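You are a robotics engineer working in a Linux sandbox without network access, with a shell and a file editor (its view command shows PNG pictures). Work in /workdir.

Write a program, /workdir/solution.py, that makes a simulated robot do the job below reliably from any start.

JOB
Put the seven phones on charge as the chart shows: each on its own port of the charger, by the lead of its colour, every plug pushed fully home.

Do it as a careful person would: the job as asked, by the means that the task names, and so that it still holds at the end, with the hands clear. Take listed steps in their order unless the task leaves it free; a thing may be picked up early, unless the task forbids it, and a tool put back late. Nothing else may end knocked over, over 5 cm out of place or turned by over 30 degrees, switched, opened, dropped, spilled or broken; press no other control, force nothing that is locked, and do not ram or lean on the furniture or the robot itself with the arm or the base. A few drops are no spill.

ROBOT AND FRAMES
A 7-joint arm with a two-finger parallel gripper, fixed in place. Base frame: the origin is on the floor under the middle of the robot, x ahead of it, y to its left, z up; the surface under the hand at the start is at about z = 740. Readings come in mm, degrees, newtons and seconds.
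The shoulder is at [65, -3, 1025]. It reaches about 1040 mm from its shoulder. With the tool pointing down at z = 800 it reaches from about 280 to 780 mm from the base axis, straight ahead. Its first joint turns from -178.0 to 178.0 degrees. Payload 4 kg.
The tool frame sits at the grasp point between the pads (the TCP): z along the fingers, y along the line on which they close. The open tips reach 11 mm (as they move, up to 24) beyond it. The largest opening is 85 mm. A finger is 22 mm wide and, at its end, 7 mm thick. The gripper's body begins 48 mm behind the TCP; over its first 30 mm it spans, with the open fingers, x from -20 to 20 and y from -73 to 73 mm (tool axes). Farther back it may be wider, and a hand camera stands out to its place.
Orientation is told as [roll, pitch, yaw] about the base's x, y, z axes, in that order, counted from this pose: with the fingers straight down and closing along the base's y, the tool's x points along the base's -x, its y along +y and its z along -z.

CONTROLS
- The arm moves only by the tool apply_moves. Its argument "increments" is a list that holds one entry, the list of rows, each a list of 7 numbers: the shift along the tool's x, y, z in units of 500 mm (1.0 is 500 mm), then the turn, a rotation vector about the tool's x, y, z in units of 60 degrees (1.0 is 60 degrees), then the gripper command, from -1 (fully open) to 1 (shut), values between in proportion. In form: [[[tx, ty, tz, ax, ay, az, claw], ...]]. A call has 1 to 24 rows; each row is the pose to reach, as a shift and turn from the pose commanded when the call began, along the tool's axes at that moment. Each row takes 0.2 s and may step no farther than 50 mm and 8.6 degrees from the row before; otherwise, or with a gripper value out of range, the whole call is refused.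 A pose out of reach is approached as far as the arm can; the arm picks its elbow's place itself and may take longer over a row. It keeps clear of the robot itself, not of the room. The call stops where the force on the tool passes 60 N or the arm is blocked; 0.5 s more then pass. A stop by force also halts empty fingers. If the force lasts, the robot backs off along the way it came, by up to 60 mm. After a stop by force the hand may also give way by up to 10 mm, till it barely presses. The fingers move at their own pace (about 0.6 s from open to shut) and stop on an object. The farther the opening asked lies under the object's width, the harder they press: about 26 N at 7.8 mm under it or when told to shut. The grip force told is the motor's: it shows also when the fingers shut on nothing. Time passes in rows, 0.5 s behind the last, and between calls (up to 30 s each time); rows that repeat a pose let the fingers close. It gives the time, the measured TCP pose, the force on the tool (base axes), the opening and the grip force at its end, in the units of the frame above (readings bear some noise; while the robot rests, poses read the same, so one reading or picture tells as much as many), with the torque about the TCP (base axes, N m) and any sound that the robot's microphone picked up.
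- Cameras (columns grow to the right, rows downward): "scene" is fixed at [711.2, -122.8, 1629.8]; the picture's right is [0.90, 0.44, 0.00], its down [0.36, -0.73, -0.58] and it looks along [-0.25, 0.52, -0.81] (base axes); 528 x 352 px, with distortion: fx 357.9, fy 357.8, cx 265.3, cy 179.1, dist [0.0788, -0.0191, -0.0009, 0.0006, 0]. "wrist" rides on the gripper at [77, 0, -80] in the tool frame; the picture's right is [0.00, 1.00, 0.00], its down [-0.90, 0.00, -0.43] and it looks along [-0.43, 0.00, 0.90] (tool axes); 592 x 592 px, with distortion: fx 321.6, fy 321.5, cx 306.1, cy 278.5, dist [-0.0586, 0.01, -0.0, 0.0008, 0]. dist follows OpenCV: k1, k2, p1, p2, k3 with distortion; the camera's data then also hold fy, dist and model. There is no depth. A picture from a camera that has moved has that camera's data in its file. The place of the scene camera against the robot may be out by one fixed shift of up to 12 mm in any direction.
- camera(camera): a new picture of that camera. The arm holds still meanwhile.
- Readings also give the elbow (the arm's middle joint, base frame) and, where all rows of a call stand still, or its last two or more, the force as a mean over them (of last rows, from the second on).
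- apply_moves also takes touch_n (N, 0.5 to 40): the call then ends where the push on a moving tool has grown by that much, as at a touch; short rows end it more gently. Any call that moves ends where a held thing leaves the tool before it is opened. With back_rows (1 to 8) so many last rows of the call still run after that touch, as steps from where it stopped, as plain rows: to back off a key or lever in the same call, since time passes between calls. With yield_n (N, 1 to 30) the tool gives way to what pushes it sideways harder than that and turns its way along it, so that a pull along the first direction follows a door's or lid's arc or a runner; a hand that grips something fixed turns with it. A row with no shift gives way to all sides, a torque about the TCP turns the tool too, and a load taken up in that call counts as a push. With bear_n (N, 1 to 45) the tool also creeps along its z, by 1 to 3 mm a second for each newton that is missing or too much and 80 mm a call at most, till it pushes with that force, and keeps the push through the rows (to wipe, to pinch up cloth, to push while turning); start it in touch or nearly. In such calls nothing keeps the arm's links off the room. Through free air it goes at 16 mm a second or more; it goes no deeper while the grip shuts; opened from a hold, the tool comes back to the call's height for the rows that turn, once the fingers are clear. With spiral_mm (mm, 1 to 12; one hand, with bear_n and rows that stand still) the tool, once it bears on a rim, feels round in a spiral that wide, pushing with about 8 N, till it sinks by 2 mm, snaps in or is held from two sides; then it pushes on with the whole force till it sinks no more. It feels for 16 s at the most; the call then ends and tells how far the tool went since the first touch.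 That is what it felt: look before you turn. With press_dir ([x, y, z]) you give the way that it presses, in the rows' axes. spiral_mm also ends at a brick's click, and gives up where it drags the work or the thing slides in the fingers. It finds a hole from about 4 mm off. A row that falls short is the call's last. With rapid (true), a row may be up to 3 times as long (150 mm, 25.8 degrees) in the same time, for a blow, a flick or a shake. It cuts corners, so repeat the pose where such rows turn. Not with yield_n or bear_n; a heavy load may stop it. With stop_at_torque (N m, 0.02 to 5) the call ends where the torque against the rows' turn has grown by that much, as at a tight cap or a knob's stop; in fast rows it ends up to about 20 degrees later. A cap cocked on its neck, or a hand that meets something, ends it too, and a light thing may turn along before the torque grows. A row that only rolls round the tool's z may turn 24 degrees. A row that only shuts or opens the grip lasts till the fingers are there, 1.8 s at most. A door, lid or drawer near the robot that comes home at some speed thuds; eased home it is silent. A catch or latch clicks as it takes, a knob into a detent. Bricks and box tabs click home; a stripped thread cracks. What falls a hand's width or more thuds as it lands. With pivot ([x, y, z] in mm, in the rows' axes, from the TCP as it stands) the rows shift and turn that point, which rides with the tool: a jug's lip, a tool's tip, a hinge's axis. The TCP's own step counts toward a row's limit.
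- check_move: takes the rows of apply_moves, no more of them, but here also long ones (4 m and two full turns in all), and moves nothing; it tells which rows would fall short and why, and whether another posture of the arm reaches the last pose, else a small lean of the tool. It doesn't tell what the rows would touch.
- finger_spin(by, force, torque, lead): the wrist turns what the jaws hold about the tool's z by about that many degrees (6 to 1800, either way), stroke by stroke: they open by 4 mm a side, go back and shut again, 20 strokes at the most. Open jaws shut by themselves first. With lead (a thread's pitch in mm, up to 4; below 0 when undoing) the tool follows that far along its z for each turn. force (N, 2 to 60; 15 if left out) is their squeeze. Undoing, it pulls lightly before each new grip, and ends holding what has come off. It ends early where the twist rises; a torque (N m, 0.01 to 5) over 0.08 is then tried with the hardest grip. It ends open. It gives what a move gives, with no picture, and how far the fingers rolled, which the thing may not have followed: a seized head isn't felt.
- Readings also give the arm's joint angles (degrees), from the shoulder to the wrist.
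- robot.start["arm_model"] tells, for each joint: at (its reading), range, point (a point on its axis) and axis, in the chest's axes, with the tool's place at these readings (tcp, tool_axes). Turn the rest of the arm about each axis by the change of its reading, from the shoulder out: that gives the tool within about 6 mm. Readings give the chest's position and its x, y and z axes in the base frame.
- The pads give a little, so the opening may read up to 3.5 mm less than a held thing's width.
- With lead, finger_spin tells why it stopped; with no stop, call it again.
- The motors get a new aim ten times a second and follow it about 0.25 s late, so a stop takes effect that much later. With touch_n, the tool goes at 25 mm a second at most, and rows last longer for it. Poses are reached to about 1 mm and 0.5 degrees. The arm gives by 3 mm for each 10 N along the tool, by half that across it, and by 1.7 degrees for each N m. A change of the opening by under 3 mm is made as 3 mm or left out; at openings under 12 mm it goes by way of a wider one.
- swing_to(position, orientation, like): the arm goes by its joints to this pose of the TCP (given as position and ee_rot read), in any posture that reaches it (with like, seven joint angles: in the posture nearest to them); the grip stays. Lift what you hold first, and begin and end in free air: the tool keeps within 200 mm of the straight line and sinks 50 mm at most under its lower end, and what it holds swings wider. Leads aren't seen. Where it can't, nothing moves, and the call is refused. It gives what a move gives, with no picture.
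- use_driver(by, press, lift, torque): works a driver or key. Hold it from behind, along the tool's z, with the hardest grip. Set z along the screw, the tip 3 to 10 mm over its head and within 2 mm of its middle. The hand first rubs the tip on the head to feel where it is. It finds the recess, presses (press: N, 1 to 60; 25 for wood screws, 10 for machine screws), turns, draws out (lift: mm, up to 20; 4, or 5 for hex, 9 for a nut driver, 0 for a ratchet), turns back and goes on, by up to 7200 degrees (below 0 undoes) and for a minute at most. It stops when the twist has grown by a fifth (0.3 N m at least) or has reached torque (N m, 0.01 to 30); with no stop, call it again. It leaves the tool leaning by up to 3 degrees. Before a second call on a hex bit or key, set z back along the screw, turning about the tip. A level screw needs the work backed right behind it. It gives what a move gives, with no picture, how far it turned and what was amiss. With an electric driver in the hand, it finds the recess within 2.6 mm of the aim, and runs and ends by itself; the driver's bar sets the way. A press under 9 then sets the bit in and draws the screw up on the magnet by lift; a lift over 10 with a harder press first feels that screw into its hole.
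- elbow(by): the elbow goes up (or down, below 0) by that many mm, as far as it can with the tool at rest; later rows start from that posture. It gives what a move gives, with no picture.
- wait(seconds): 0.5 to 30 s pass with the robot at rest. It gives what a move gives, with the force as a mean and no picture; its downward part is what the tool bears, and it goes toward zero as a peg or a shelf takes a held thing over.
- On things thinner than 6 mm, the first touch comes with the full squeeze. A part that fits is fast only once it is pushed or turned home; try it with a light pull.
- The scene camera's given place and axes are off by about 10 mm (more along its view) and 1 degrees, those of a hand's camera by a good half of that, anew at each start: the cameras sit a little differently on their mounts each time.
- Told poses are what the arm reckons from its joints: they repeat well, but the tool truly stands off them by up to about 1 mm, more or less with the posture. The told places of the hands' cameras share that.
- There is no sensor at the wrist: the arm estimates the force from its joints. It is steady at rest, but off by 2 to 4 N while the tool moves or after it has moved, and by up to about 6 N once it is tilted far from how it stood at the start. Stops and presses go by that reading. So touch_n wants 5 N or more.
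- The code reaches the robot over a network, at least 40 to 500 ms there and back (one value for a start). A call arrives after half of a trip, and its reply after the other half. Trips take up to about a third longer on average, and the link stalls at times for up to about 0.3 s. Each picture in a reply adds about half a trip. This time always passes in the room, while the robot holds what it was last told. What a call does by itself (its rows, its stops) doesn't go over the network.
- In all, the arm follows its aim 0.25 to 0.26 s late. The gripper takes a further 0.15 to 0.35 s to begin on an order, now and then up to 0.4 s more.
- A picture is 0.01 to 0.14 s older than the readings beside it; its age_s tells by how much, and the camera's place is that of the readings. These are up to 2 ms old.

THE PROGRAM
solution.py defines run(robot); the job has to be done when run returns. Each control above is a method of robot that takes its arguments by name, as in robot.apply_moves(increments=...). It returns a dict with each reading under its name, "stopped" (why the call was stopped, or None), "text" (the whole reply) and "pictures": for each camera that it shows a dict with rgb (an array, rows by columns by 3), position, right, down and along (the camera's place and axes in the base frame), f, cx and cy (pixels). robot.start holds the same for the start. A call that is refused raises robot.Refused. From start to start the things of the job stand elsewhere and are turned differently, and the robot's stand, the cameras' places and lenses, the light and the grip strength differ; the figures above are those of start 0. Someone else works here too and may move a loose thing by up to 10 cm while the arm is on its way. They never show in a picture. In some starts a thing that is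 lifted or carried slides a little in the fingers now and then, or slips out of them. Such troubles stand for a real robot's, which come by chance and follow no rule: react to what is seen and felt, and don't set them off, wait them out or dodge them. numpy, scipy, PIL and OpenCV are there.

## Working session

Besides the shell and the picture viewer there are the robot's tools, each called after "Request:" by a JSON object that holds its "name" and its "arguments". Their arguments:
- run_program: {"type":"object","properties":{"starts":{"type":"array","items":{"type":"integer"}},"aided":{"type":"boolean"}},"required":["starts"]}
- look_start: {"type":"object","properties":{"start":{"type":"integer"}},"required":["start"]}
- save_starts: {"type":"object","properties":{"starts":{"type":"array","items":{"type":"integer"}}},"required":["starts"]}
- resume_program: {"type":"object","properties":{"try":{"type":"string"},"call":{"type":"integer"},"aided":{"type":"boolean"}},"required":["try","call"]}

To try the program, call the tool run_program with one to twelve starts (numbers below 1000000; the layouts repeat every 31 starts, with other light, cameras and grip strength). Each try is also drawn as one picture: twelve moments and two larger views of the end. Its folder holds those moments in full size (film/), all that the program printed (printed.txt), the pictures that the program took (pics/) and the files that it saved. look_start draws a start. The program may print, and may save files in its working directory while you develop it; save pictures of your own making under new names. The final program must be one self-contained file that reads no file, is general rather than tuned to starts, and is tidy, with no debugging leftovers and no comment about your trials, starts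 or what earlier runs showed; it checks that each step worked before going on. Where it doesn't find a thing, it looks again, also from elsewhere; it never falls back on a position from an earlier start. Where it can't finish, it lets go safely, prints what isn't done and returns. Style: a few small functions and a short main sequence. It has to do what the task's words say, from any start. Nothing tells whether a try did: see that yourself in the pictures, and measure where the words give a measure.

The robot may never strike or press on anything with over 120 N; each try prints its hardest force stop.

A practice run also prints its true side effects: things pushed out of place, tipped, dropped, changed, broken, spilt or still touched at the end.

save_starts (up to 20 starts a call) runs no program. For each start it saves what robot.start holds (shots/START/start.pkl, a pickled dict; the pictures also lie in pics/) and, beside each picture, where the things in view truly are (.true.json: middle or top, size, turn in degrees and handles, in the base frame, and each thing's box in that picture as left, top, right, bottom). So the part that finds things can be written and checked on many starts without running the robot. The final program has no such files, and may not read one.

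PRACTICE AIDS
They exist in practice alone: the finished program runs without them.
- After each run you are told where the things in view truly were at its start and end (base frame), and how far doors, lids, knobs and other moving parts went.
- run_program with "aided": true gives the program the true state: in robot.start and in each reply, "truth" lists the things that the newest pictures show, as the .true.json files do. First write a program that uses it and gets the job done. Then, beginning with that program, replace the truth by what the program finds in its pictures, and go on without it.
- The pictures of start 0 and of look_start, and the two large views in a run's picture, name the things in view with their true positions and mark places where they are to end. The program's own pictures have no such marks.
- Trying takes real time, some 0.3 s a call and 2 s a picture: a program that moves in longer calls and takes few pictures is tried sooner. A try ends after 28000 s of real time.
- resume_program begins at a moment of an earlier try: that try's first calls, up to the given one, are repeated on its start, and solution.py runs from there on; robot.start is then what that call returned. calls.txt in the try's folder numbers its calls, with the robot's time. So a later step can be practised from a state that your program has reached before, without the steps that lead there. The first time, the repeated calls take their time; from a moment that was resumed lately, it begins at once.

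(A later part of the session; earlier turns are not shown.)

View /workdir/v/a.png

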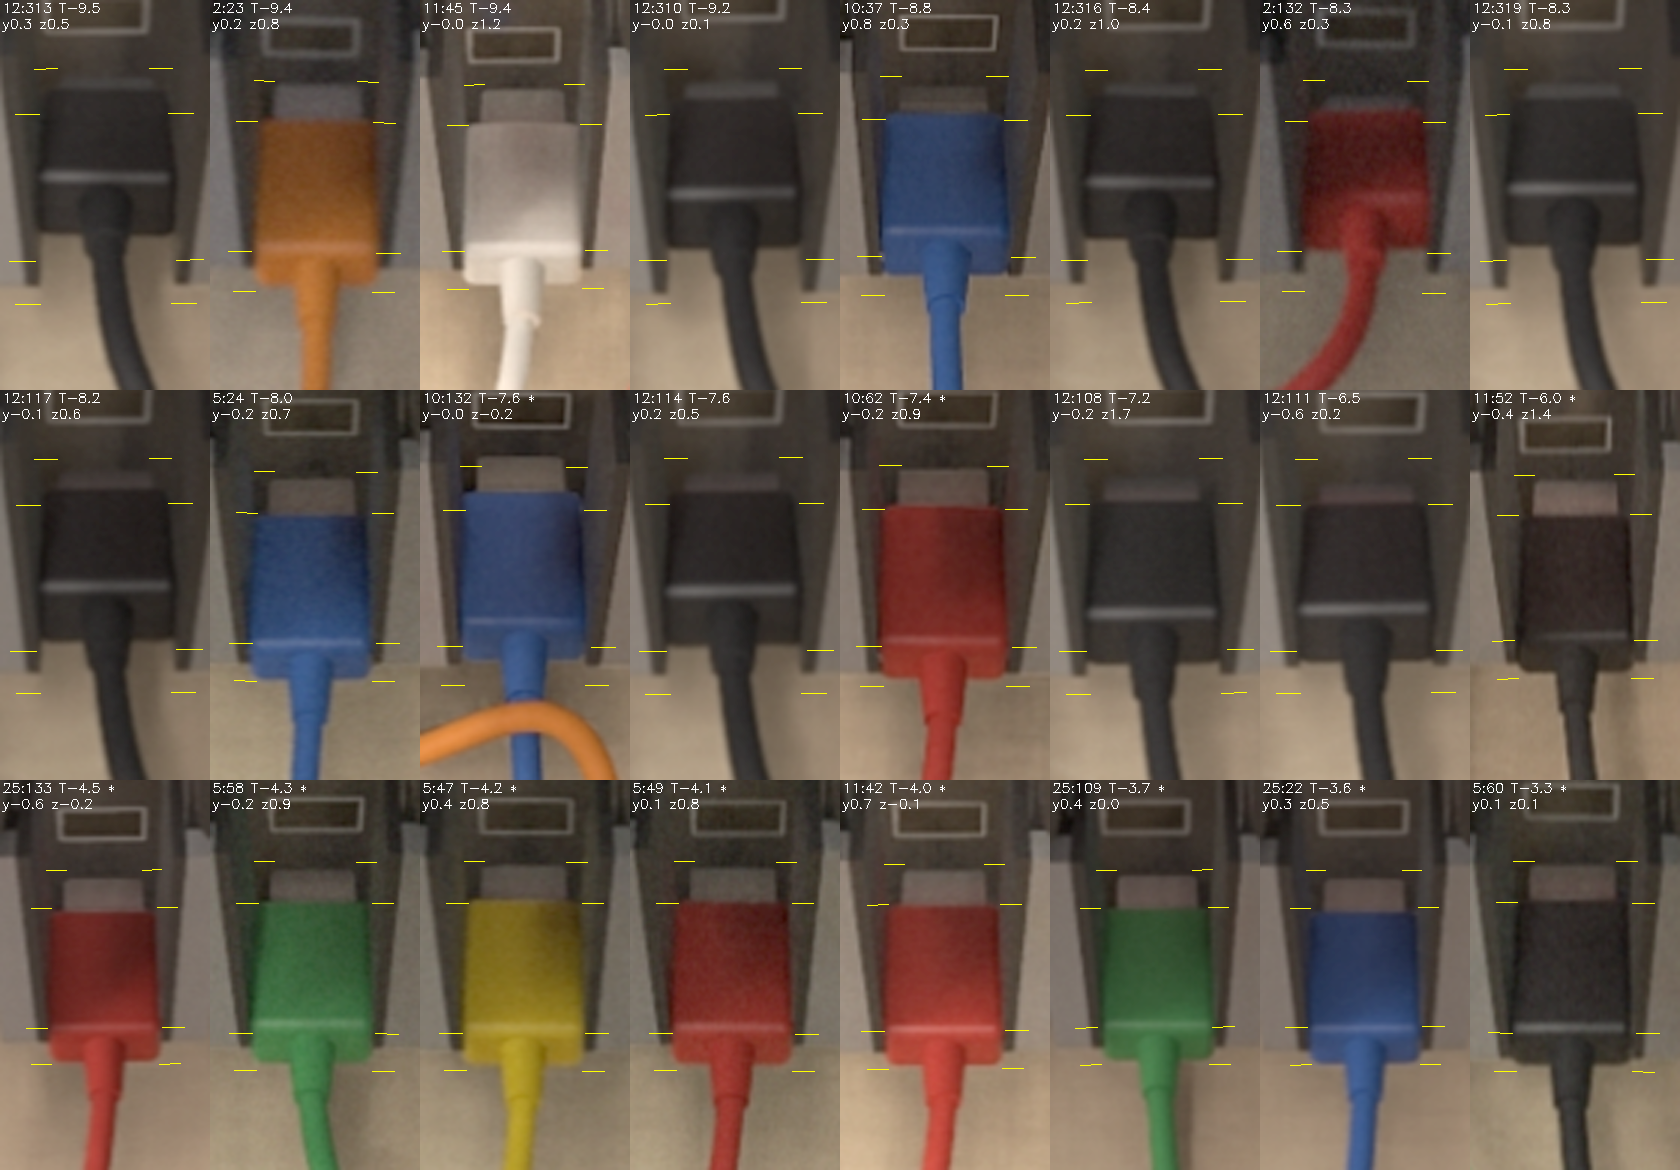

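```bash
cd /workdir && python ls.py 12:12 0 900 | grep -v '{bl } P.*P.*P' | cut -c1-150; python ls.py 12:25 0 700 | grep -v '{bl } P.*P.*P'| cut -c1-150
```

```text
 P0 coarse [506. 440. 45.] [500. 479. 44.5] 0.8 P1 P2 P3 P4 P5 P6 P7 P8 station [498. 484.4 45.1] 0.4 [-4.0 1.4 8.6 -0.4 0.2 0.2] 455 {wh w -81,372,34
18 red small plug [78 -10 0] P9 {re w -146,243,33 1.12;s -168,280,31 1.12} w13.7 P10 T-2.2 P2.4*
37 red wide park [78 0 0] P11 {re w -100,226,2 1.06}
39 red wide park [47 0 0] P12 {re w -100,227,1 1.23} DOWN[0.15, -0.08, 3.79] w0.0
49 red wide park [46 0 0] P13 {re w -94,225,-2 1.21} DOWN[0.38, 0.3, 4.15]
58 red wide park [43 0 0] P14 {re w -94,225,-2 1.22} DOWN[-0.24, 0.22, 3.76] w0.0
68 red wide park [43 0 0] P15 {re w -93,224,-3 1.22} DOWN[-0.45, 0.16, 3.99]
77 red wide park [42 0 0] P16 {re w -93,224,-4 1.22} DOWN[-0.27, -0.27, 3.95] w0.0
87 red wide park [41 0 0] P17 {re w -92,225,-3 1.22} DOWN[-0.04, 0.35, 3.55] w0.0
97 red wide park [42 0 0] P18 {re w -91,224,-4 1.2} DOWN[-0.08, 0.29, 4.16]
106 red wide park [41 0 0] P19 {re w -90,224,-4 1.23} DOWN[0.27, -0.12, 4.04]
115 red wide park [41 0 0] P20 {re w -91,224,-4 1.23} DOWN[0.05, 0.46, 3.75] w0.0
125 red wide park [41 0 0] P21 {re w -90,219,-8 1.21} DOWN[-0.28, 0.23, 3.59] w0.0
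135 red wide park [37 0 0] P22 {re w -89,219,-8 1.21} DOWN[0.16, 0.13, 3.78] w0.0
145 yellow round plug [47 0 0] P23 {ye w -85,169,0 1.24;r -75,200,-19 1.12}
147 yellow round plug [26 0 0] P24 {ye w -85,169,0 1.21;r -76,200,-17 1.13} way(-0,-4 0.026>0.0) DOWN[-0.7, 0.73, 3.96]
157 yellow round plug [28 0 0] P25 {ye w -85,170,0 1.22;r -75,200,-18 1.12} way(-0,-4 0.029>0.0) DOWN[0.17, 0.5, 4.31]
167 yellow round plug [27 0 0] P26 {ye w -85,170,0 1.21;r -75,200,-17 1.12} way(-0,-4 0.027>0.0) DOWN[-0.4, 0.72, 3.89] w0.0
178 yellow round plug [28 0 0] P27 {ye w -85,170,0 1.22;r -75,199,-18 1.14} way(-0,-4 0.029>0.0) DOWN[-0.32, 0.73, 4.11]
188 yellow round plug [27 0 0] P28 {ye w -85,170,-1 1.22;r -75,199,-18 1.12} way(-0,-4 0.03>0.0) DOWN[-0.15, 0.92, 3.67] w0.0
199 yellow round plug [27 0 0] P29 {ye w -85,170,-1 1.23;r -74,198,-20 1.13} way(0,-4 0.031>0.001) DOWN[-0.35, 0.47, 4.37]
209 yellow round plug [25 0 0] P30 {ye w -86,170,-1 1.22;r -74,198,-20 1.12} way(0,-4 0.029>0.0) DOWN[0.12, 1.01, 3.96]
219 yellow round plug [25 0 0] P31 {ye w -85,169,-1 1.21;r -74,198,-20 1.14} way(0,-4 0.027>0.0) DOWN[-0.28, 0.81, 4.11]
229 yellow round plug [25 0 0] P32 {ye w -85,170,-1 1.21;r -74,198,-19 1.13} way(0,-4 0.027>0.0) DOWN[-0.09, 1.07, 3.93]
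239 yellow round plug [26 0 0] P33 {ye w -85,170,-1 1.23;r -74,198,-20 1.13} way(0,-4 0.031>0.0) DOWN[0.11, 1.03, 4.31]
249 yellow round plug [25 0 0] P34 {ye w -85,170,-1 1.22;r -74,198,-20 1.12} way(0,-4 0.03>0.0) DOWN[0.06, 1.02, 3.79] w0.0
260 yellow wide park [44 0 0] P35 {ye w -85,170,-2 1.2;r -73,198,-22 1.02} w16.3 SET
273 blue small plug [37 0 0] P36 {bl s -113,60,-7 1.14;w -120,17,-8 1.12} w13.7 P37 T-1.8 P2.4*
293 black small plug [-348 0 0] P38 {bl s -180,-296,-33 1.23;w -167,-266,-38 1.22} w13.7 P39 T-3.8 P0.1*
328 black wide park [-310 0 0] P45 {bl w -87,-245,3 1.22} w16.3 SET
342 green round plug [-291 0 0] P46 {gr w -83,-149,26 1.1;r -64,-184,34 1.07} w11.1 P47 T-4.1 P0.0*
360 green wide park [-289 0 0] P48 {gr w -82,-149,26 1.2} w16.3 SET
373 orange small plug [-330 0 0] P49 {or w -36,-6,-16 1.24;s -47,-48,-16 1.21} way(-15,0 0.022>0.0) w13.7 P50 T-6.2 F1.0* P1.3
393 orange wide plug [-331 0 0] P51 {or w -35,-9,18 1.24}
395 orange wide plug [-297 0 0] P52 {or w -34,-9,17 1.23} way(-15,4 0.126>0.005) w16.3 P53 T-4.2 P0.3*
417 blue wide plug [-322 0 0] P54 {bl w -111,21,-48 1.07}
419 blue wide plug [-3 0 0] P55 {bl w -110,21,-47 1.22} w16.3 P56 T-3.6 P1.9*
442 white wide park [78 0 0] P57 {wh w -81,371,33 1.21;s -103,409,34 1.06} way(0,4 0.007>0.001) w16.3 SET
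457 white small plug [79 -15 0] P58 {wh s -104,410,34 0.98;s -55,354,11 0.81} way(0,4 0.025>0.002) w13.7 P59 T-4.4 P-3.9 SET
481 white small plug [45.1 -15 0] P60 {wh s -57,393,1 1.11;w -26,359,18 1.03} w13.7 P61 T-2.6 P1.6*
501 yellow wide plug [38 0 0] P62 {ye w -64,176,-19 1.04;r -70,197,131 0.78} way(-0,-4 0.031>0.006) DOWN[0.4, 0.56, 3.47] w0.0
512 yellow wide plug [26 0 0] P63 {ye w -63,181,-25 1.06;r -67,200,-35 1.0} way(-5,-8 0.037>0.004) DOWN[0.19, 0.05, 3.53] w0.0
523 yellow wide plug [20 0 0] P64 {ye w -63,182,-25 1.04;r -67,201,-35 1.03} way(0,-4 0.028>0.003) DOWN[0.45, -0.26, 3.31] w0.0
534 yellow wide plug [20 0 0] P65 {ye r -67,201,-34 1.07;w -63,182,-24 1.04} way(0,-4 0.027>0.004) DOWN[0.2, 0.2, 3.77] w0.0
545 yellow wide plug [21 0 0] P66 {ye r -66,201,-34 1.02;w -62,183,-21 1.01} way(0,-4 0.029>0.005) DOWN[0.11, 1.16, 3.95]
555 yellow wide plug [24 0 0] P67 {ye w -62,183,-22 1.03;r -66,201,-34 1.02} way(0,-4 0.033>0.004) DOWN[0.42, 0.56, 3.17] w0.0
566 yellow wide plug [23 0 0] P68 {ye w -62,183,-22 1.02;r -66,202,-34 1.01} way(-0,-4 0.031>0.006) DOWN[0.36, 0.41, 3.82] w0.0
577 yellow wide plug [23 0 0] P69 {ye w -62,184,-21 1.02;r -65,203,-32 1.01} way(-5,-8 0.033>0.002) DOWN[0.48, 0.27, 3.79] w0.0
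588 yellow wide plug [24 0 0] P70 {ye w -62,185,-20 1.03;r -65,203,-33 1.0} way(-0,-4 0.027>0.007) DOWN[0.74, 0.68, 3.56] w0.0
599 yellow wide plug [25 0 0] P71 {ye w -61,185,-19 1.01;r -65,203,-32 1.0} way(0,-8 0.03>0.002) DOWN[0.6, 0.64, 3.65] w0.0
610 yellow wide plug [26 0 0] P72 {ye w -61,186,-18 1.03;r -65,204,-32 1.0} way(-5,-8 0.039>0.006) DOWN[0.39, 0.51, 3.59] w0.0
621 yellow wide plug [27 0 0] P73 {ye w -61,187,-18 1.01;r -64,205,-31 0.99} way(-5,-8 0.036>0.003) DOWN[0.18, 0.09, 3.82] w0.0
632 yellow round plug [14 0 0] P74 {ye w -61,187,-19 1.0;r -64,205,-25 0.94} way(10,12 0.078>0.01) DOWN[0.39, -0.04, 3.86] w0.0
643 yellow round plug [20 0 0] P75 {ye w -60,188,-18 0.99;r -63,205,-29 0.93} way(-5,-24 0.088>0.004) DOWN[0.01, -0.0, 4.51]
653 yellow round plug [16 0 0] P76 {ye w -60,188,-19 1.0;r -63,205,-24 0.9} way(10,12 0.077>0.011) DOWN[0.64, 0.57, 4.41]
663 yellow round plug [21 0 0] P77 {ye w -60,187,-19 1.01;r -63,205,-30 0.96} way(-5,-24 0.09>0.005) DOWN[0.41, -0.29, 4.3]
673 yellow round plug [15 0 0] P78 {ye w -60,188,-17 0.99;r -63,205,-25 0.91;r -77,210,163 0.68} way(-5,-24 0.077>0.004) DOWN[0.56, 0.15, 4.21]
683 yellow round plug [20 0 0] P79 {ye w -60,187,-18 1.0;r -63,205,-31 0.92;r -76,210,161 0.69} way(-5,-24 0.087>0.004) DOWN[0.18, 0.19, 4.08]
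693 yellow round plug [14 0 0] P80 {ye w -60,187,-18 0.99;r -62,205,-25 0.91} way(10,12 0.074>0.012) DOWN[0.88, -0.04, 4.15]
703 yellow round plug [20 0 0] P81 {ye w -60,188,-19 1.0;r -63,205,-31 0.91} way(-5,-24 0.093>0.005) DOWN[0.25, 0.38, 4.21]
713 yellow round plug [14 0 0] P82 {ye w -60,188,-18 0.99;r -62,205,-26 0.9} way(10,12 0.082>0.012) DOWN[0.62, 0.36, 4.11]
723 yellow round plug [19 0 0] P83 {ye w -60,188,-18 0.99;r -63,205,-26 0.89;r -76,210,163 0.68} way(-5,-24 0.092>0.004) DOWN[0.48, -0.36, 4.12]
733 yellow round plug [19 0 0] P84 {ye w -60,188,-18 1.0;r -62,205,-26 0.91;r -76,210,162 0.69} way(-5,-24 0.089>0.003) DOWN[0.19, -0.04, 4.34]
743 yellow round plug [19 0 0] P85 {ye w -60,187,-18 0.99;r -62,205,-29 0.87;r -76,210,163 0.69} way(-5,-24 0.087>0.004) DOWN[0.59, 0.1, 4.42]
753 red wide plug [31 0 0] P86 {re w -70,225,-28 1.21}
755 red wide plug [17 0 0] P87 {re w -70,225,-27 1.21} way(-0,8 0.023>0.002) DOWN[0.51, -0.18, 4.24]
765 red wide plug [18 0 0] P88 {re w -70,225,-27 1.22} way(-5,8 0.028>0.001) DOWN[0.28, -0.11, 4.06]
775 red wide plug [18 0 0] P89 {re w -70,225,-27 1.22} way(-0,8 0.029>0.002) DOWN[0.59, 0.15, 3.87] w0.0
786 red wide plug [18 0 0] P90 {re w -70,226,-27 1.23} way(-5,8 0.033>0.001) DOWN[0.48, 0.69, 3.66] w0.0
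797 red wide plug [18 0 0] P91 {re w -70,225,-27 1.22} way(-0,8 0.027>0.002) DOWN[0.78, 0.2, 4.02]
807 red wide plug [18 0 0] P92 {re w -70,225,-27 1.22} way(-0,8 0.028>0.003) DOWN[0.54, 0.43, 3.86] w0.0
818 red wide plug [18 0 0] P93 {re w -70,225,-27 1.22} way(-5,8 0.026>0.001) DOWN[0.33, 0.44, 4.29]
828 red wide plug [18 0 0] P94 {re w -70,225,-28 1.22} way(-5,8 0.03>0.003) DOWN[0.93, -0.08, 3.88] w0.0
839 red wide plug [17 0 0] P95 {re w -70,226,-27 1.21} way(-5,8 0.031>0.001) DOWN[0.5, -0.22, 3.95] w0.0
850 red wide plug [18 0 0] P96 {re w -69,226,-28 1.26} way(0,8 0.037>0.001) DOWN[1.26, 0.3, 4.47]
860 red wide plug [17 0 0] P97 {re w -69,226,-29 1.24} way(-0,8 0.042>0.002) DOWN[-0.16, 0.32, 3.66] w0.0
871 white wide plug [63 -10 0] P98 {wh w -26,358,17 1.06} way(0,4 0.044>0.008) w16.3 SET
 P0 coarse [317. 606. 44.] [434. 546. 44.] 0.8 P1 coarse [434. 546. 44.] [444. 530. 45.] 0.8 P2 P3 P4 P5 P6 P7 P8 P9 station [427.5 554.4 45.1] 0.6 [1
20 red small plug [25 -15 0] P10 {re w -145,267,-20 1.15;s -129,308,-20 1.13} w13.4 P11 T-5.5 F1.9* !reach P2.4 !reach
41 red wide park [25 0 0] P12 {re w -131,242,-61 1.14}
43 red wide park [-16 0 0] P13 {re w -131,242,-62 1.25} w16.3 SET
57 yellow round plug [69 -10 0] P14 {ye w -74,122,21 1.18;r -88,164,23 1.07} w11.2 P15 T-2.9 P1.3*
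76 yellow wide park [66 0 0] P16 {ye w -40,119,16 1.08}
78 yellow wide park [61 0 0] P17 {ye w -40,119,15 1.14} w16.3 SET
91 blue small plug [26 0 0] P18 {bl w -141,-24,-46 1.19;s -113,59,-48 0.83}
93 blue small plug [-3 0 0] P19 {bl s -115,57,-48 1.16} w13.4 P20 T-2.2 P1.6*
114 blue wide plug [-1 0 0] P21 {bl w -139,-24,-63 1.2} w16.3 P22 T-3.6 P1.4*
134 orange wide plug [52 0 0] P23 {or w -96,-69,7 1.21;s -89,-112,9 1.1} w16.3 P24 T-4.8 P0.5*
156 black wide park [54 0 0] P25 {bl w -154,-269,8 1.1;s -147,-312,9 0.98}
158 black small plug [-306 0 0] P26 {bl w -154,-269,10 0.93;w -148,-314,8 0.83} w13.4 P27 T-3.3 P0.6*
183 green round plug [-306 0 0] P28 {gr r -94,-221,10 1.11;w -101,-178,9 1.06} way(0,12 0.103>0.004) w10.9 P29 T-3.4 P0.6*
203 green wide park [-306 0 0] P30 {gr w -87,-164,32 1.11}
205 green wide park [-283 0 0] P31 {gr w -86,-164,31 1.17} way(-0,4 0.035>0.002) w16.3 SET
221 orange small plug [-306 0 0] P32 {or s -79,-115,-31 0.96}
223 orange small plug [14 0 0] P33 {or s -79,-116,-29 1.2} w13.4 P34 T-5.8 F-1.6 P2.1*
247 white wide park [36 -10 0] P35 {wh w -142,378,-5 1.16;s -135,423,-8 1.03} way(-0,4 0.013>0.007) DOWN[-10.18, 5.23, 13.51]
257 white wide park [40 -10 0] P36 {wh w -142,378,-6 1.16;s -135,424,-7 0.94} way(-0,4 0.014>0.006) DOWN[-10.54, 4.39, 12.77]
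267 white wide park [39 -10 0] P37 {wh w -142,378,-6 1.17;s -135,424,-7 0.96} way(-0,4 0.016>0.005) DOWN[-10.35, 4.48, 12.49]
277 white wide park [39 -10 0] P38 {wh w -142,378,-6 1.16;s -135,424,-7 0.97} way(-0,4 0.013>0.001) DOWN[-9.91, 4.87, 12.54]
287 white wide park [39 -10 0] P39 {wh w -142,378,-5 1.16;s -135,424,-7 0.93} way(-0,4 0.014>0.007) DOWN[-10.13, 4.75, 12.37]
297 white wide park [40 -10 0] P40 {wh w -142,378,-7 1.16;s -135,424,-7 0.94} way(0,4 0.017>0.009) DOWN[-10.15, 4.35, 12.2]
307 white wide park [38 -10 0] P41 {wh w -142,378,-5 1.16;s -135,424,-8 0.95} way(-0,4 0.015>0.008) DOWN[-10.65, 4.73, 12.36]
317 white wide park [40 -10 0] P42 {wh w -142,378,-5 1.18;s -135,424,-7 0.95} way(-0,4 0.014>0.006) DOWN[-10.13, 4.47, 12.61]
327 white wide park [40 -10 0] P43 {wh w -142,378,-5 1.17;s -135,424,-7 0.9} way(-5,4 0.021>0.008) DOWN[-11.08, 4.75, 12.1]
337 white wide park [40 -10 0] P44 {wh w -142,378,-5 1.17;s -135,424,-7 0.89} way(-5,4 0.019>0.007) DOWN[-10.99, 4.13, 11.56]
347 white wide park [40 -10 0] P45 {wh w -142,378,-5 1.16;s -135,424,-7 0.91} way(-0,4 0.014>0.007) DOWN[-10.52, 4.69, 11.76]
357 white wide park [40 -10 0] P46 {wh w -141,378,-6 1.16;s -135,424,-7 0.93} way(-5,4 0.018>0.007) DOWN[-10.51, 4.62, 11.26]
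367 white small plug [38 -30 0] P47 {wh s -135,424,-6 1.09;w -141,378,-5 0.95} DOWN[-11.52, 3.72, 12.6]
376 white small plug [39 -30 0] P48 {wh s -135,424,-7 1.09;w -141,378,-5 0.98} DOWN[-11.21, 3.98, 12.5]
385 white small plug [38 -30 0] P49 {wh s -135,424,-6 1.1;w -141,378,-6 0.95} DOWN[-11.17, 3.58, 12.58]
394 white small plug [39 -30 0] P50 {wh s -135,423,-7 1.08;w -141,378,-5 0.98} DOWN[-11.28, 4.21, 13.09]
403 white small plug [38 -30 0] P51 {wh s -135,424,-6 1.11;w -142,378,-6 0.96} DOWN[-11.26, 3.39, 13.4]
412 white small plug [39 -30 0] P52 {wh s -134,424,-5 1.09;w -141,378,-6 0.98} DOWN[-11.34, 3.57, 12.81]
421 white small plug [40 -30 0] P53 {wh s -135,424,-8 1.09;w -141,378,-6 1.0} DOWN[-11.19, 3.86, 13.01]
430 white small plug [37 -30 0] P54 {wh s -135,424,-7 1.1;w -142,378,-6 0.94} DOWN[-10.92, 3.88, 12.48]
439 white small plug [38 -30 0] P55 {wh s -135,424,-6 1.11;w -142,378,-6 0.96} DOWN[-11.52, 3.57, 12.84]
448 white small plug [39 -30 0] P56 {wh s -134,424,-5 1.1;w -141,378,-7 0.98} DOWN[-11.28, 4.02, 12.64]
457 white small plug [40 -30 0] P57 {wh s -135,424,-8 1.09;w -141,378,-6 0.98} DOWN[-11.36, 3.62, 12.66]
466 white small plug [37 -30 0] P58 {wh s -135,424,-7 1.1;w -141,378,-6 0.95} DOWN[-11.43, 4.14, 13.63]
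475 yellow wide plug [45.1 0 0] P59 {ye w -25,189,20 1.04}
477 yellow wide plug [65 -10 0] P60 {ye w -24,189,20 0.99} way(5,4 0.048>0.011) DOWN[-9.71, 7.48, 9.89]
487 yellow wide plug [65 -10 0] P61 {ye w -25,189,20 0.99} way(5,4 0.051>0.017) DOWN[-9.89, 8.15, 9.84]
497 yellow wide plug [65 -10 0] P62 {ye w -25,189,21 0.98} way(5,4 0.044>0.012) DOWN[-9.79, 7.85, 9.63]
507 yellow wide plug [66 -10 0] P63 {ye w -25,189,20 1.0} way(5,4 0.046>0.013) DOWN[-9.79, 7.85, 9.2]
517 yellow wide plug [65 -10 0] P64 {ye w -24,189,22 0.96} way(5,4 0.043>0.011) DOWN[-9.87, 7.87, 9.78]
527 yellow wide plug [67 -10 0] P65 {ye w -25,189,21 0.99} way(5,4 0.043>0.012) DOWN[-10.56, 7.85, 9.13]
537 yellow wide plug [66 -10 0] P66 {ye w -25,189,18 0.99} way(0,4 0.043>0.015) DOWN[-10.64, 7.74, 9.0]
547 yellow wide plug [63 -10 0] P67 {ye w -25,189,21 1.02} way(5,4 0.053>0.016) DOWN[-10.02, 7.9, 9.42]
557 yellow wide plug [66 -10 0] P68 {ye w -25,189,21 0.99} way(5,4 0.042>0.013) DOWN[-9.74, 7.76, 8.92]
567 yellow wide plug [66 -10 0] P69 {ye w -25,189,19 0.97} way(5,4 0.044>0.013) DOWN[-10.12, 7.53, 8.97]
577 yellow wide plug [64 -10 0] P70 {ye w -24,189,21 0.98} way(5,4 0.048>0.014) DOWN[-9.61, 7.59, 8.65]
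587 red wide plug [45.1 0 0] P71 {re w -61,260,-10 1.22} way(-0,16 0.038>0.001) DOWN[-10.87, 6.34, 9.75]
597 red wide plug [35 0 0] P72 {re w -61,261,-10 1.21} way(-15,4 0.031>0.0) DOWN[-10.56, 6.34, 9.49]
607 red wide plug [35 0 0] P73 {re w -61,261,-11 1.22} way(-15,4 0.034>0.0) DOWN[-10.42, 6.05, 10.07]
617 red wide plug [34 0 0] P74 {re w -61,261,-10 1.23} way(-15,4 0.035>0.0) DOWN[-10.15, 6.15, 10.18]
627 red wide plug [35 0 0] P75 {re w -61,260,-10 1.22} way(-15,4 0.035>0.0) DOWN[-10.44, 6.04, 10.28]
637 red wide plug [35 0 0] P76 {re w -61,261,-10 1.21} way(-15,4 0.028>0.0) DOWN[-10.66, 6.4, 10.03]
647 red wide plug [35 0 0] P77 {re w -61,261,-9 1.21} way(-15,4 0.035>0.0) DOWN[-10.31, 6.37, 10.12]
657 red wide plug [36 0 0] P78 {re w -61,261,-10 1.21} way(-15,4 0.027>0.0) DOWN[-10.88, 6.41, 10.3]
667 red wide plug [35 0 0] P79 {re w -61,261,-10 1.23} way(-15,4 0.033>0.0) DOWN[-10.62, 6.48, 10.44]
677 red wide plug [35 0 0] P80 {re w -61,261,-10 1.22} way(-15,4 0.034>0.0) DOWN[-10.84, 6.54, 10.45]
687 red wide plug [35 0 0] P81 {re w -61,261,-11 1.2} way(-15,4 0.033>0.001) DOWN[-10.37, 6.27, 10.43]
```

```bash
cd /workdir; cat parts/base.py
```

```text
import itertools
from collections import namedtuple

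import cv2
import numpy as np
from scipy.spatial.transform import Rotation

TABLE = 740.0
BAY_Y = [391, 309, 227, 145, -145, -227, -309]
PORT_Y = [81, 54, 27, 0, -27, -54, -81]
PORT_Z = 38.0
COLOURS = ["white", "red", "yellow", "blue", "orange", "green", "black"]
PHONE_KIND = dict(zip(COLOURS, ["small", "small", "round", "small", "small", "round", "small"]))
KINDS = {"wide": (22, 16, 10), "small": (20, 14, 8), "round": (21, 11, 14)}
TINTS = {"red": (0.7, -0.37, -0.33), "orange": (0.54, -0.03, -0.51), "yellow": (0.33, 0.28, -0.61),
         "green": (-0.38, 0.41, -0.03), "blue": (-0.56, -0.2, 0.76)}
SHOULDER = np.array([60.0, 0.0, 1025.0])
DOWN = np.diag([-1.0, 1.0, -1.0])
CAMERA_AT = np.array([76.6, 0.0, -80.4])
CAMERA_AXES = Rotation.from_euler("xyz", [-25.5, 0, 90], degrees=True).as_matrix()
UP = np.array([0.0, 0.0, 1.0])
FINGER_TIP = 24.0

End = namedtuple("End", "colour kind")
Plug = namedtuple("Plug", "end at yaw score wideness")
Grip = namedtuple("Grip", "at angles opening")
Job = namedtuple("Job", "arm station lying seated")
ENDS = [End(colour, kind) for colour in COLOURS for kind in (PHONE_KIND[colour], "wide")]


def turn(yaw, pitch=0.0, roll=0.0):
    return Rotation.from_euler("ZYX", [yaw, pitch, roll], degrees=True).as_matrix()


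def wrap(angle):
    return (angle + 180) % 360 - 180


def bearing(point):
    return np.degrees(np.arctan2(point[1] - SHOULDER[1], point[0] - SHOULDER[0]))


def lattice(centre, span, step):
    axes = [c + np.arange(-a, a + 1e-6, b) for c, a, b in zip(centre, span, step)]
    return np.stack(np.meshgrid(*axes), -1).reshape(-1, len(axes))


class View:
    """A picture with the place and lens of its camera."""

    def __init__(self, picture, mount=np.zeros(6)):
        self.rgb = picture["rgb"]
        self.lens = np.array([[picture["f"], 0, picture["cx"]], [0, picture["fy"], picture["cy"]], [0, 0, 1]])
        self.dist = np.array(picture["dist"], float)
        self.hand_axes = np.array([picture[k] for k in ("right", "down", "along")], float).T @ CAMERA_AXES.T
        self.hand = picture["position"] - self.hand_axes @ CAMERA_AT
        self.remount(mount)

    def remount(self, mount):
        axes = self.hand_axes @ Rotation.from_rotvec(mount[3:], degrees=True).as_matrix()
        self.at, self.axes = self.hand + self.hand_axes @ mount[:3] + axes @ CAMERA_AT, axes @ CAMERA_AXES

    def project(self, points):
        c = (points - self.at) @ self.axes
        xy = np.clip(c[..., :2] / np.maximum(c[..., 2:], 1), -1.6, 1.6)
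        x, y, r = xy[..., 0], xy[..., 1], (xy ** 2).sum(-1)
        k1, k2, p1, p2, _ = self.dist
        g = 1 + k1 * r + k2 * r * r
        xy = np.stack([x * g + 2 * p1 * x * y + p2 * (r + 2 * x * x), y * g + 2 * p2 * x * y + p1 * (r + 2 * y * y)], -1)
        return xy * np.diag(self.lens)[:2] + self.lens[:2, 2]

    def rays(self, pixels):
        flat = cv2.undistortPoints(np.asarray(pixels, float).reshape(-1, 1, 2), self.lens, self.dist)[:, 0]
        rays = np.c_[flat, np.ones(len(flat))]
        return rays / np.linalg.norm(rays, axis=1, keepdims=True)

    def sample(self, image, points):
        uv = self.project(points).astype(np.float32)
        return cv2.remap(image, uv[..., 0], uv[..., 1], cv2.INTER_LINEAR, borderValue=[float(np.median(image[::8, ::8]))] * 4)

    def sees(self, points):
        """Which points lie in the picture and are not behind the open fingers."""
        u, v = np.moveaxis(self.project(points), -1, 0)
        return (np.abs(u - 296) < 290) & (v > 6) & ((v < 315) | ((np.abs(u - 306) < 70) & (v < 480)))

    def shade(self, blur):
        return cv2.GaussianBlur(np.log(self.rgb.astype(np.float32).mean(2) + 10), (0, 0), blur)


class Arm:
    """Straight moves in the base frame. Yaw is not wrapped, so it also tells the winding of the last joint."""

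    def __init__(self, robot):
        self.robot, self.reply, self.opening, self.mount = robot, robot.start, 85.0, np.zeros(6)
        self.bias = np.zeros(3)
        self.angles = np.array([robot.start["joint angles"][6] - 180 + bearing(robot.start["position"]), 0, 0])
        self.sync()

    def measured(self):
        return self.reply["position"] + self.bias

    def side(self):
        return 1 if self.angles[0] > bearing(self.at) - 180 else -1

    def sync(self):
        roll, pitch, yaw = self.reply["ee_rot"]
        self.at = self.measured()
        self.angles = np.array([self.angles[0] + wrap(yaw - self.angles[0]), pitch, roll])

    def rows(self, poses):
        axes, claw = turn(*self.angles) @ DOWN, float(np.clip(1 - self.opening / 42.5, -1, 1))
        return [[*(axes.T @ (at - self.at) / 500),
                 *(Rotation.from_matrix(axes.T @ turn(*angles) @ DOWN).as_rotvec(degrees=True) / 60), claw]
                for at, angles in poses]

    def move(self, at=None, angles=None, opening=None, step=45.0, hold=0, **options):
        """Returns whether the move ran to its end."""
        at = self.at if at is None else np.asarray(at, float)
        angles = self.angles if angles is None else np.asarray(angles, float)
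        self.opening = self.opening if opening is None else opening
        count = int(max(np.linalg.norm(at - self.at) / step, np.linalg.norm(angles - self.angles) / 7.5)) + 1
        poses = list(zip(np.linspace(self.at, at, count + 1), np.linspace(self.angles, angles, count + 1)))[1:]
        poses += poses[-1:] * hold
        while poses:
            part, poses = poses[:22], poses[22:]
            self.reply = self.robot.apply_moves(increments=[self.rows(part)], **options)
            if self.reply["stopped"] or "out of reach" in self.reply["text"]:
                self.sync()
                return False
            self.at, self.angles = part[-1]
        return True

    def look(self):
        """Takes a picture; from then on the arm counts its position as the picture does."""
        view = View(self.robot.camera(camera="wrist")["pictures"]["wrist"], self.mount)
        change = view.hand - self.measured()
        self.at, self.bias = self.at + change, self.bias + change
        return view

    def look_at(self, target, distance, angles):
        axes = turn(*angles) @ DOWN
        self.move(target - axes @ (CAMERA_AT + distance * CAMERA_AXES[:, 2]), angles, hold=1)
        return self.look()


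def place(poses, points):
    """Station points as base points, for each pose (x, y, yaw)."""
    poses = np.atleast_2d(poses)
    c, s = np.cos(np.radians(poses[:, 2:3])), np.sin(np.radians(poses[:, 2:3]))
    x, y, z = np.asarray(points, float).T[:3]
    return np.stack([poses[:, :1] + c * x - s * y, poses[:, 1:2] + s * x + c * y, TABLE + z + 0 * c], -1)


def spot(station, x, y, z):
    return place(station, [(x, y, z)])[0, 0]


def local(station, points):
    return (points - [*station[:2], TABLE]) @ turn(station[2])


def likeness(values, pattern):
    values, pattern = values - values.mean(-1, keepdims=True), pattern - pattern.mean()
    return values @ pattern / np.sqrt((values ** 2).sum(-1) + 1e-3 * len(pattern)) / np.linalg.norm(pattern)


def spot_station(view, poses):
    """The pose at which the dark charger and phones stand out best from the table, and its score."""
    marks = [(x, y, 68, -1) for x in (12, 70, 120, 190) for y in (-88, -40, 0, 40, 88)]
    marks += [(x, y + d, 47, -1) for y in np.delete(BAY_Y, [2, 5]) for x in (15, 40, 125) for d in (-24, 24)]
    marks += [(x, y, 0, 1) for x in (-15, -45) for y in range(-380, 461, 40)]
    marks += [(x, y, 0, 1) for x in (20, 70, 120) for y in (-390, -420, 470, 500)]
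    marks = np.array(marks + [(220, y, 0, 1) for y in (-320, -280, 300, 350, 400)], float)
    for blur in (2, 1):
        shade = view.shade(blur)
        scores = np.concatenate([likeness(view.sample(shade, place(part, marks)), marks[:, 3])
                                 for part in np.array_split(poses, len(poses) // 5000 + 1)])
        best = poses[scores.argmax()]
        poses = lattice(best, (24, 24, 5), (3, 3, 0.5))
    return best, scores.max()
```

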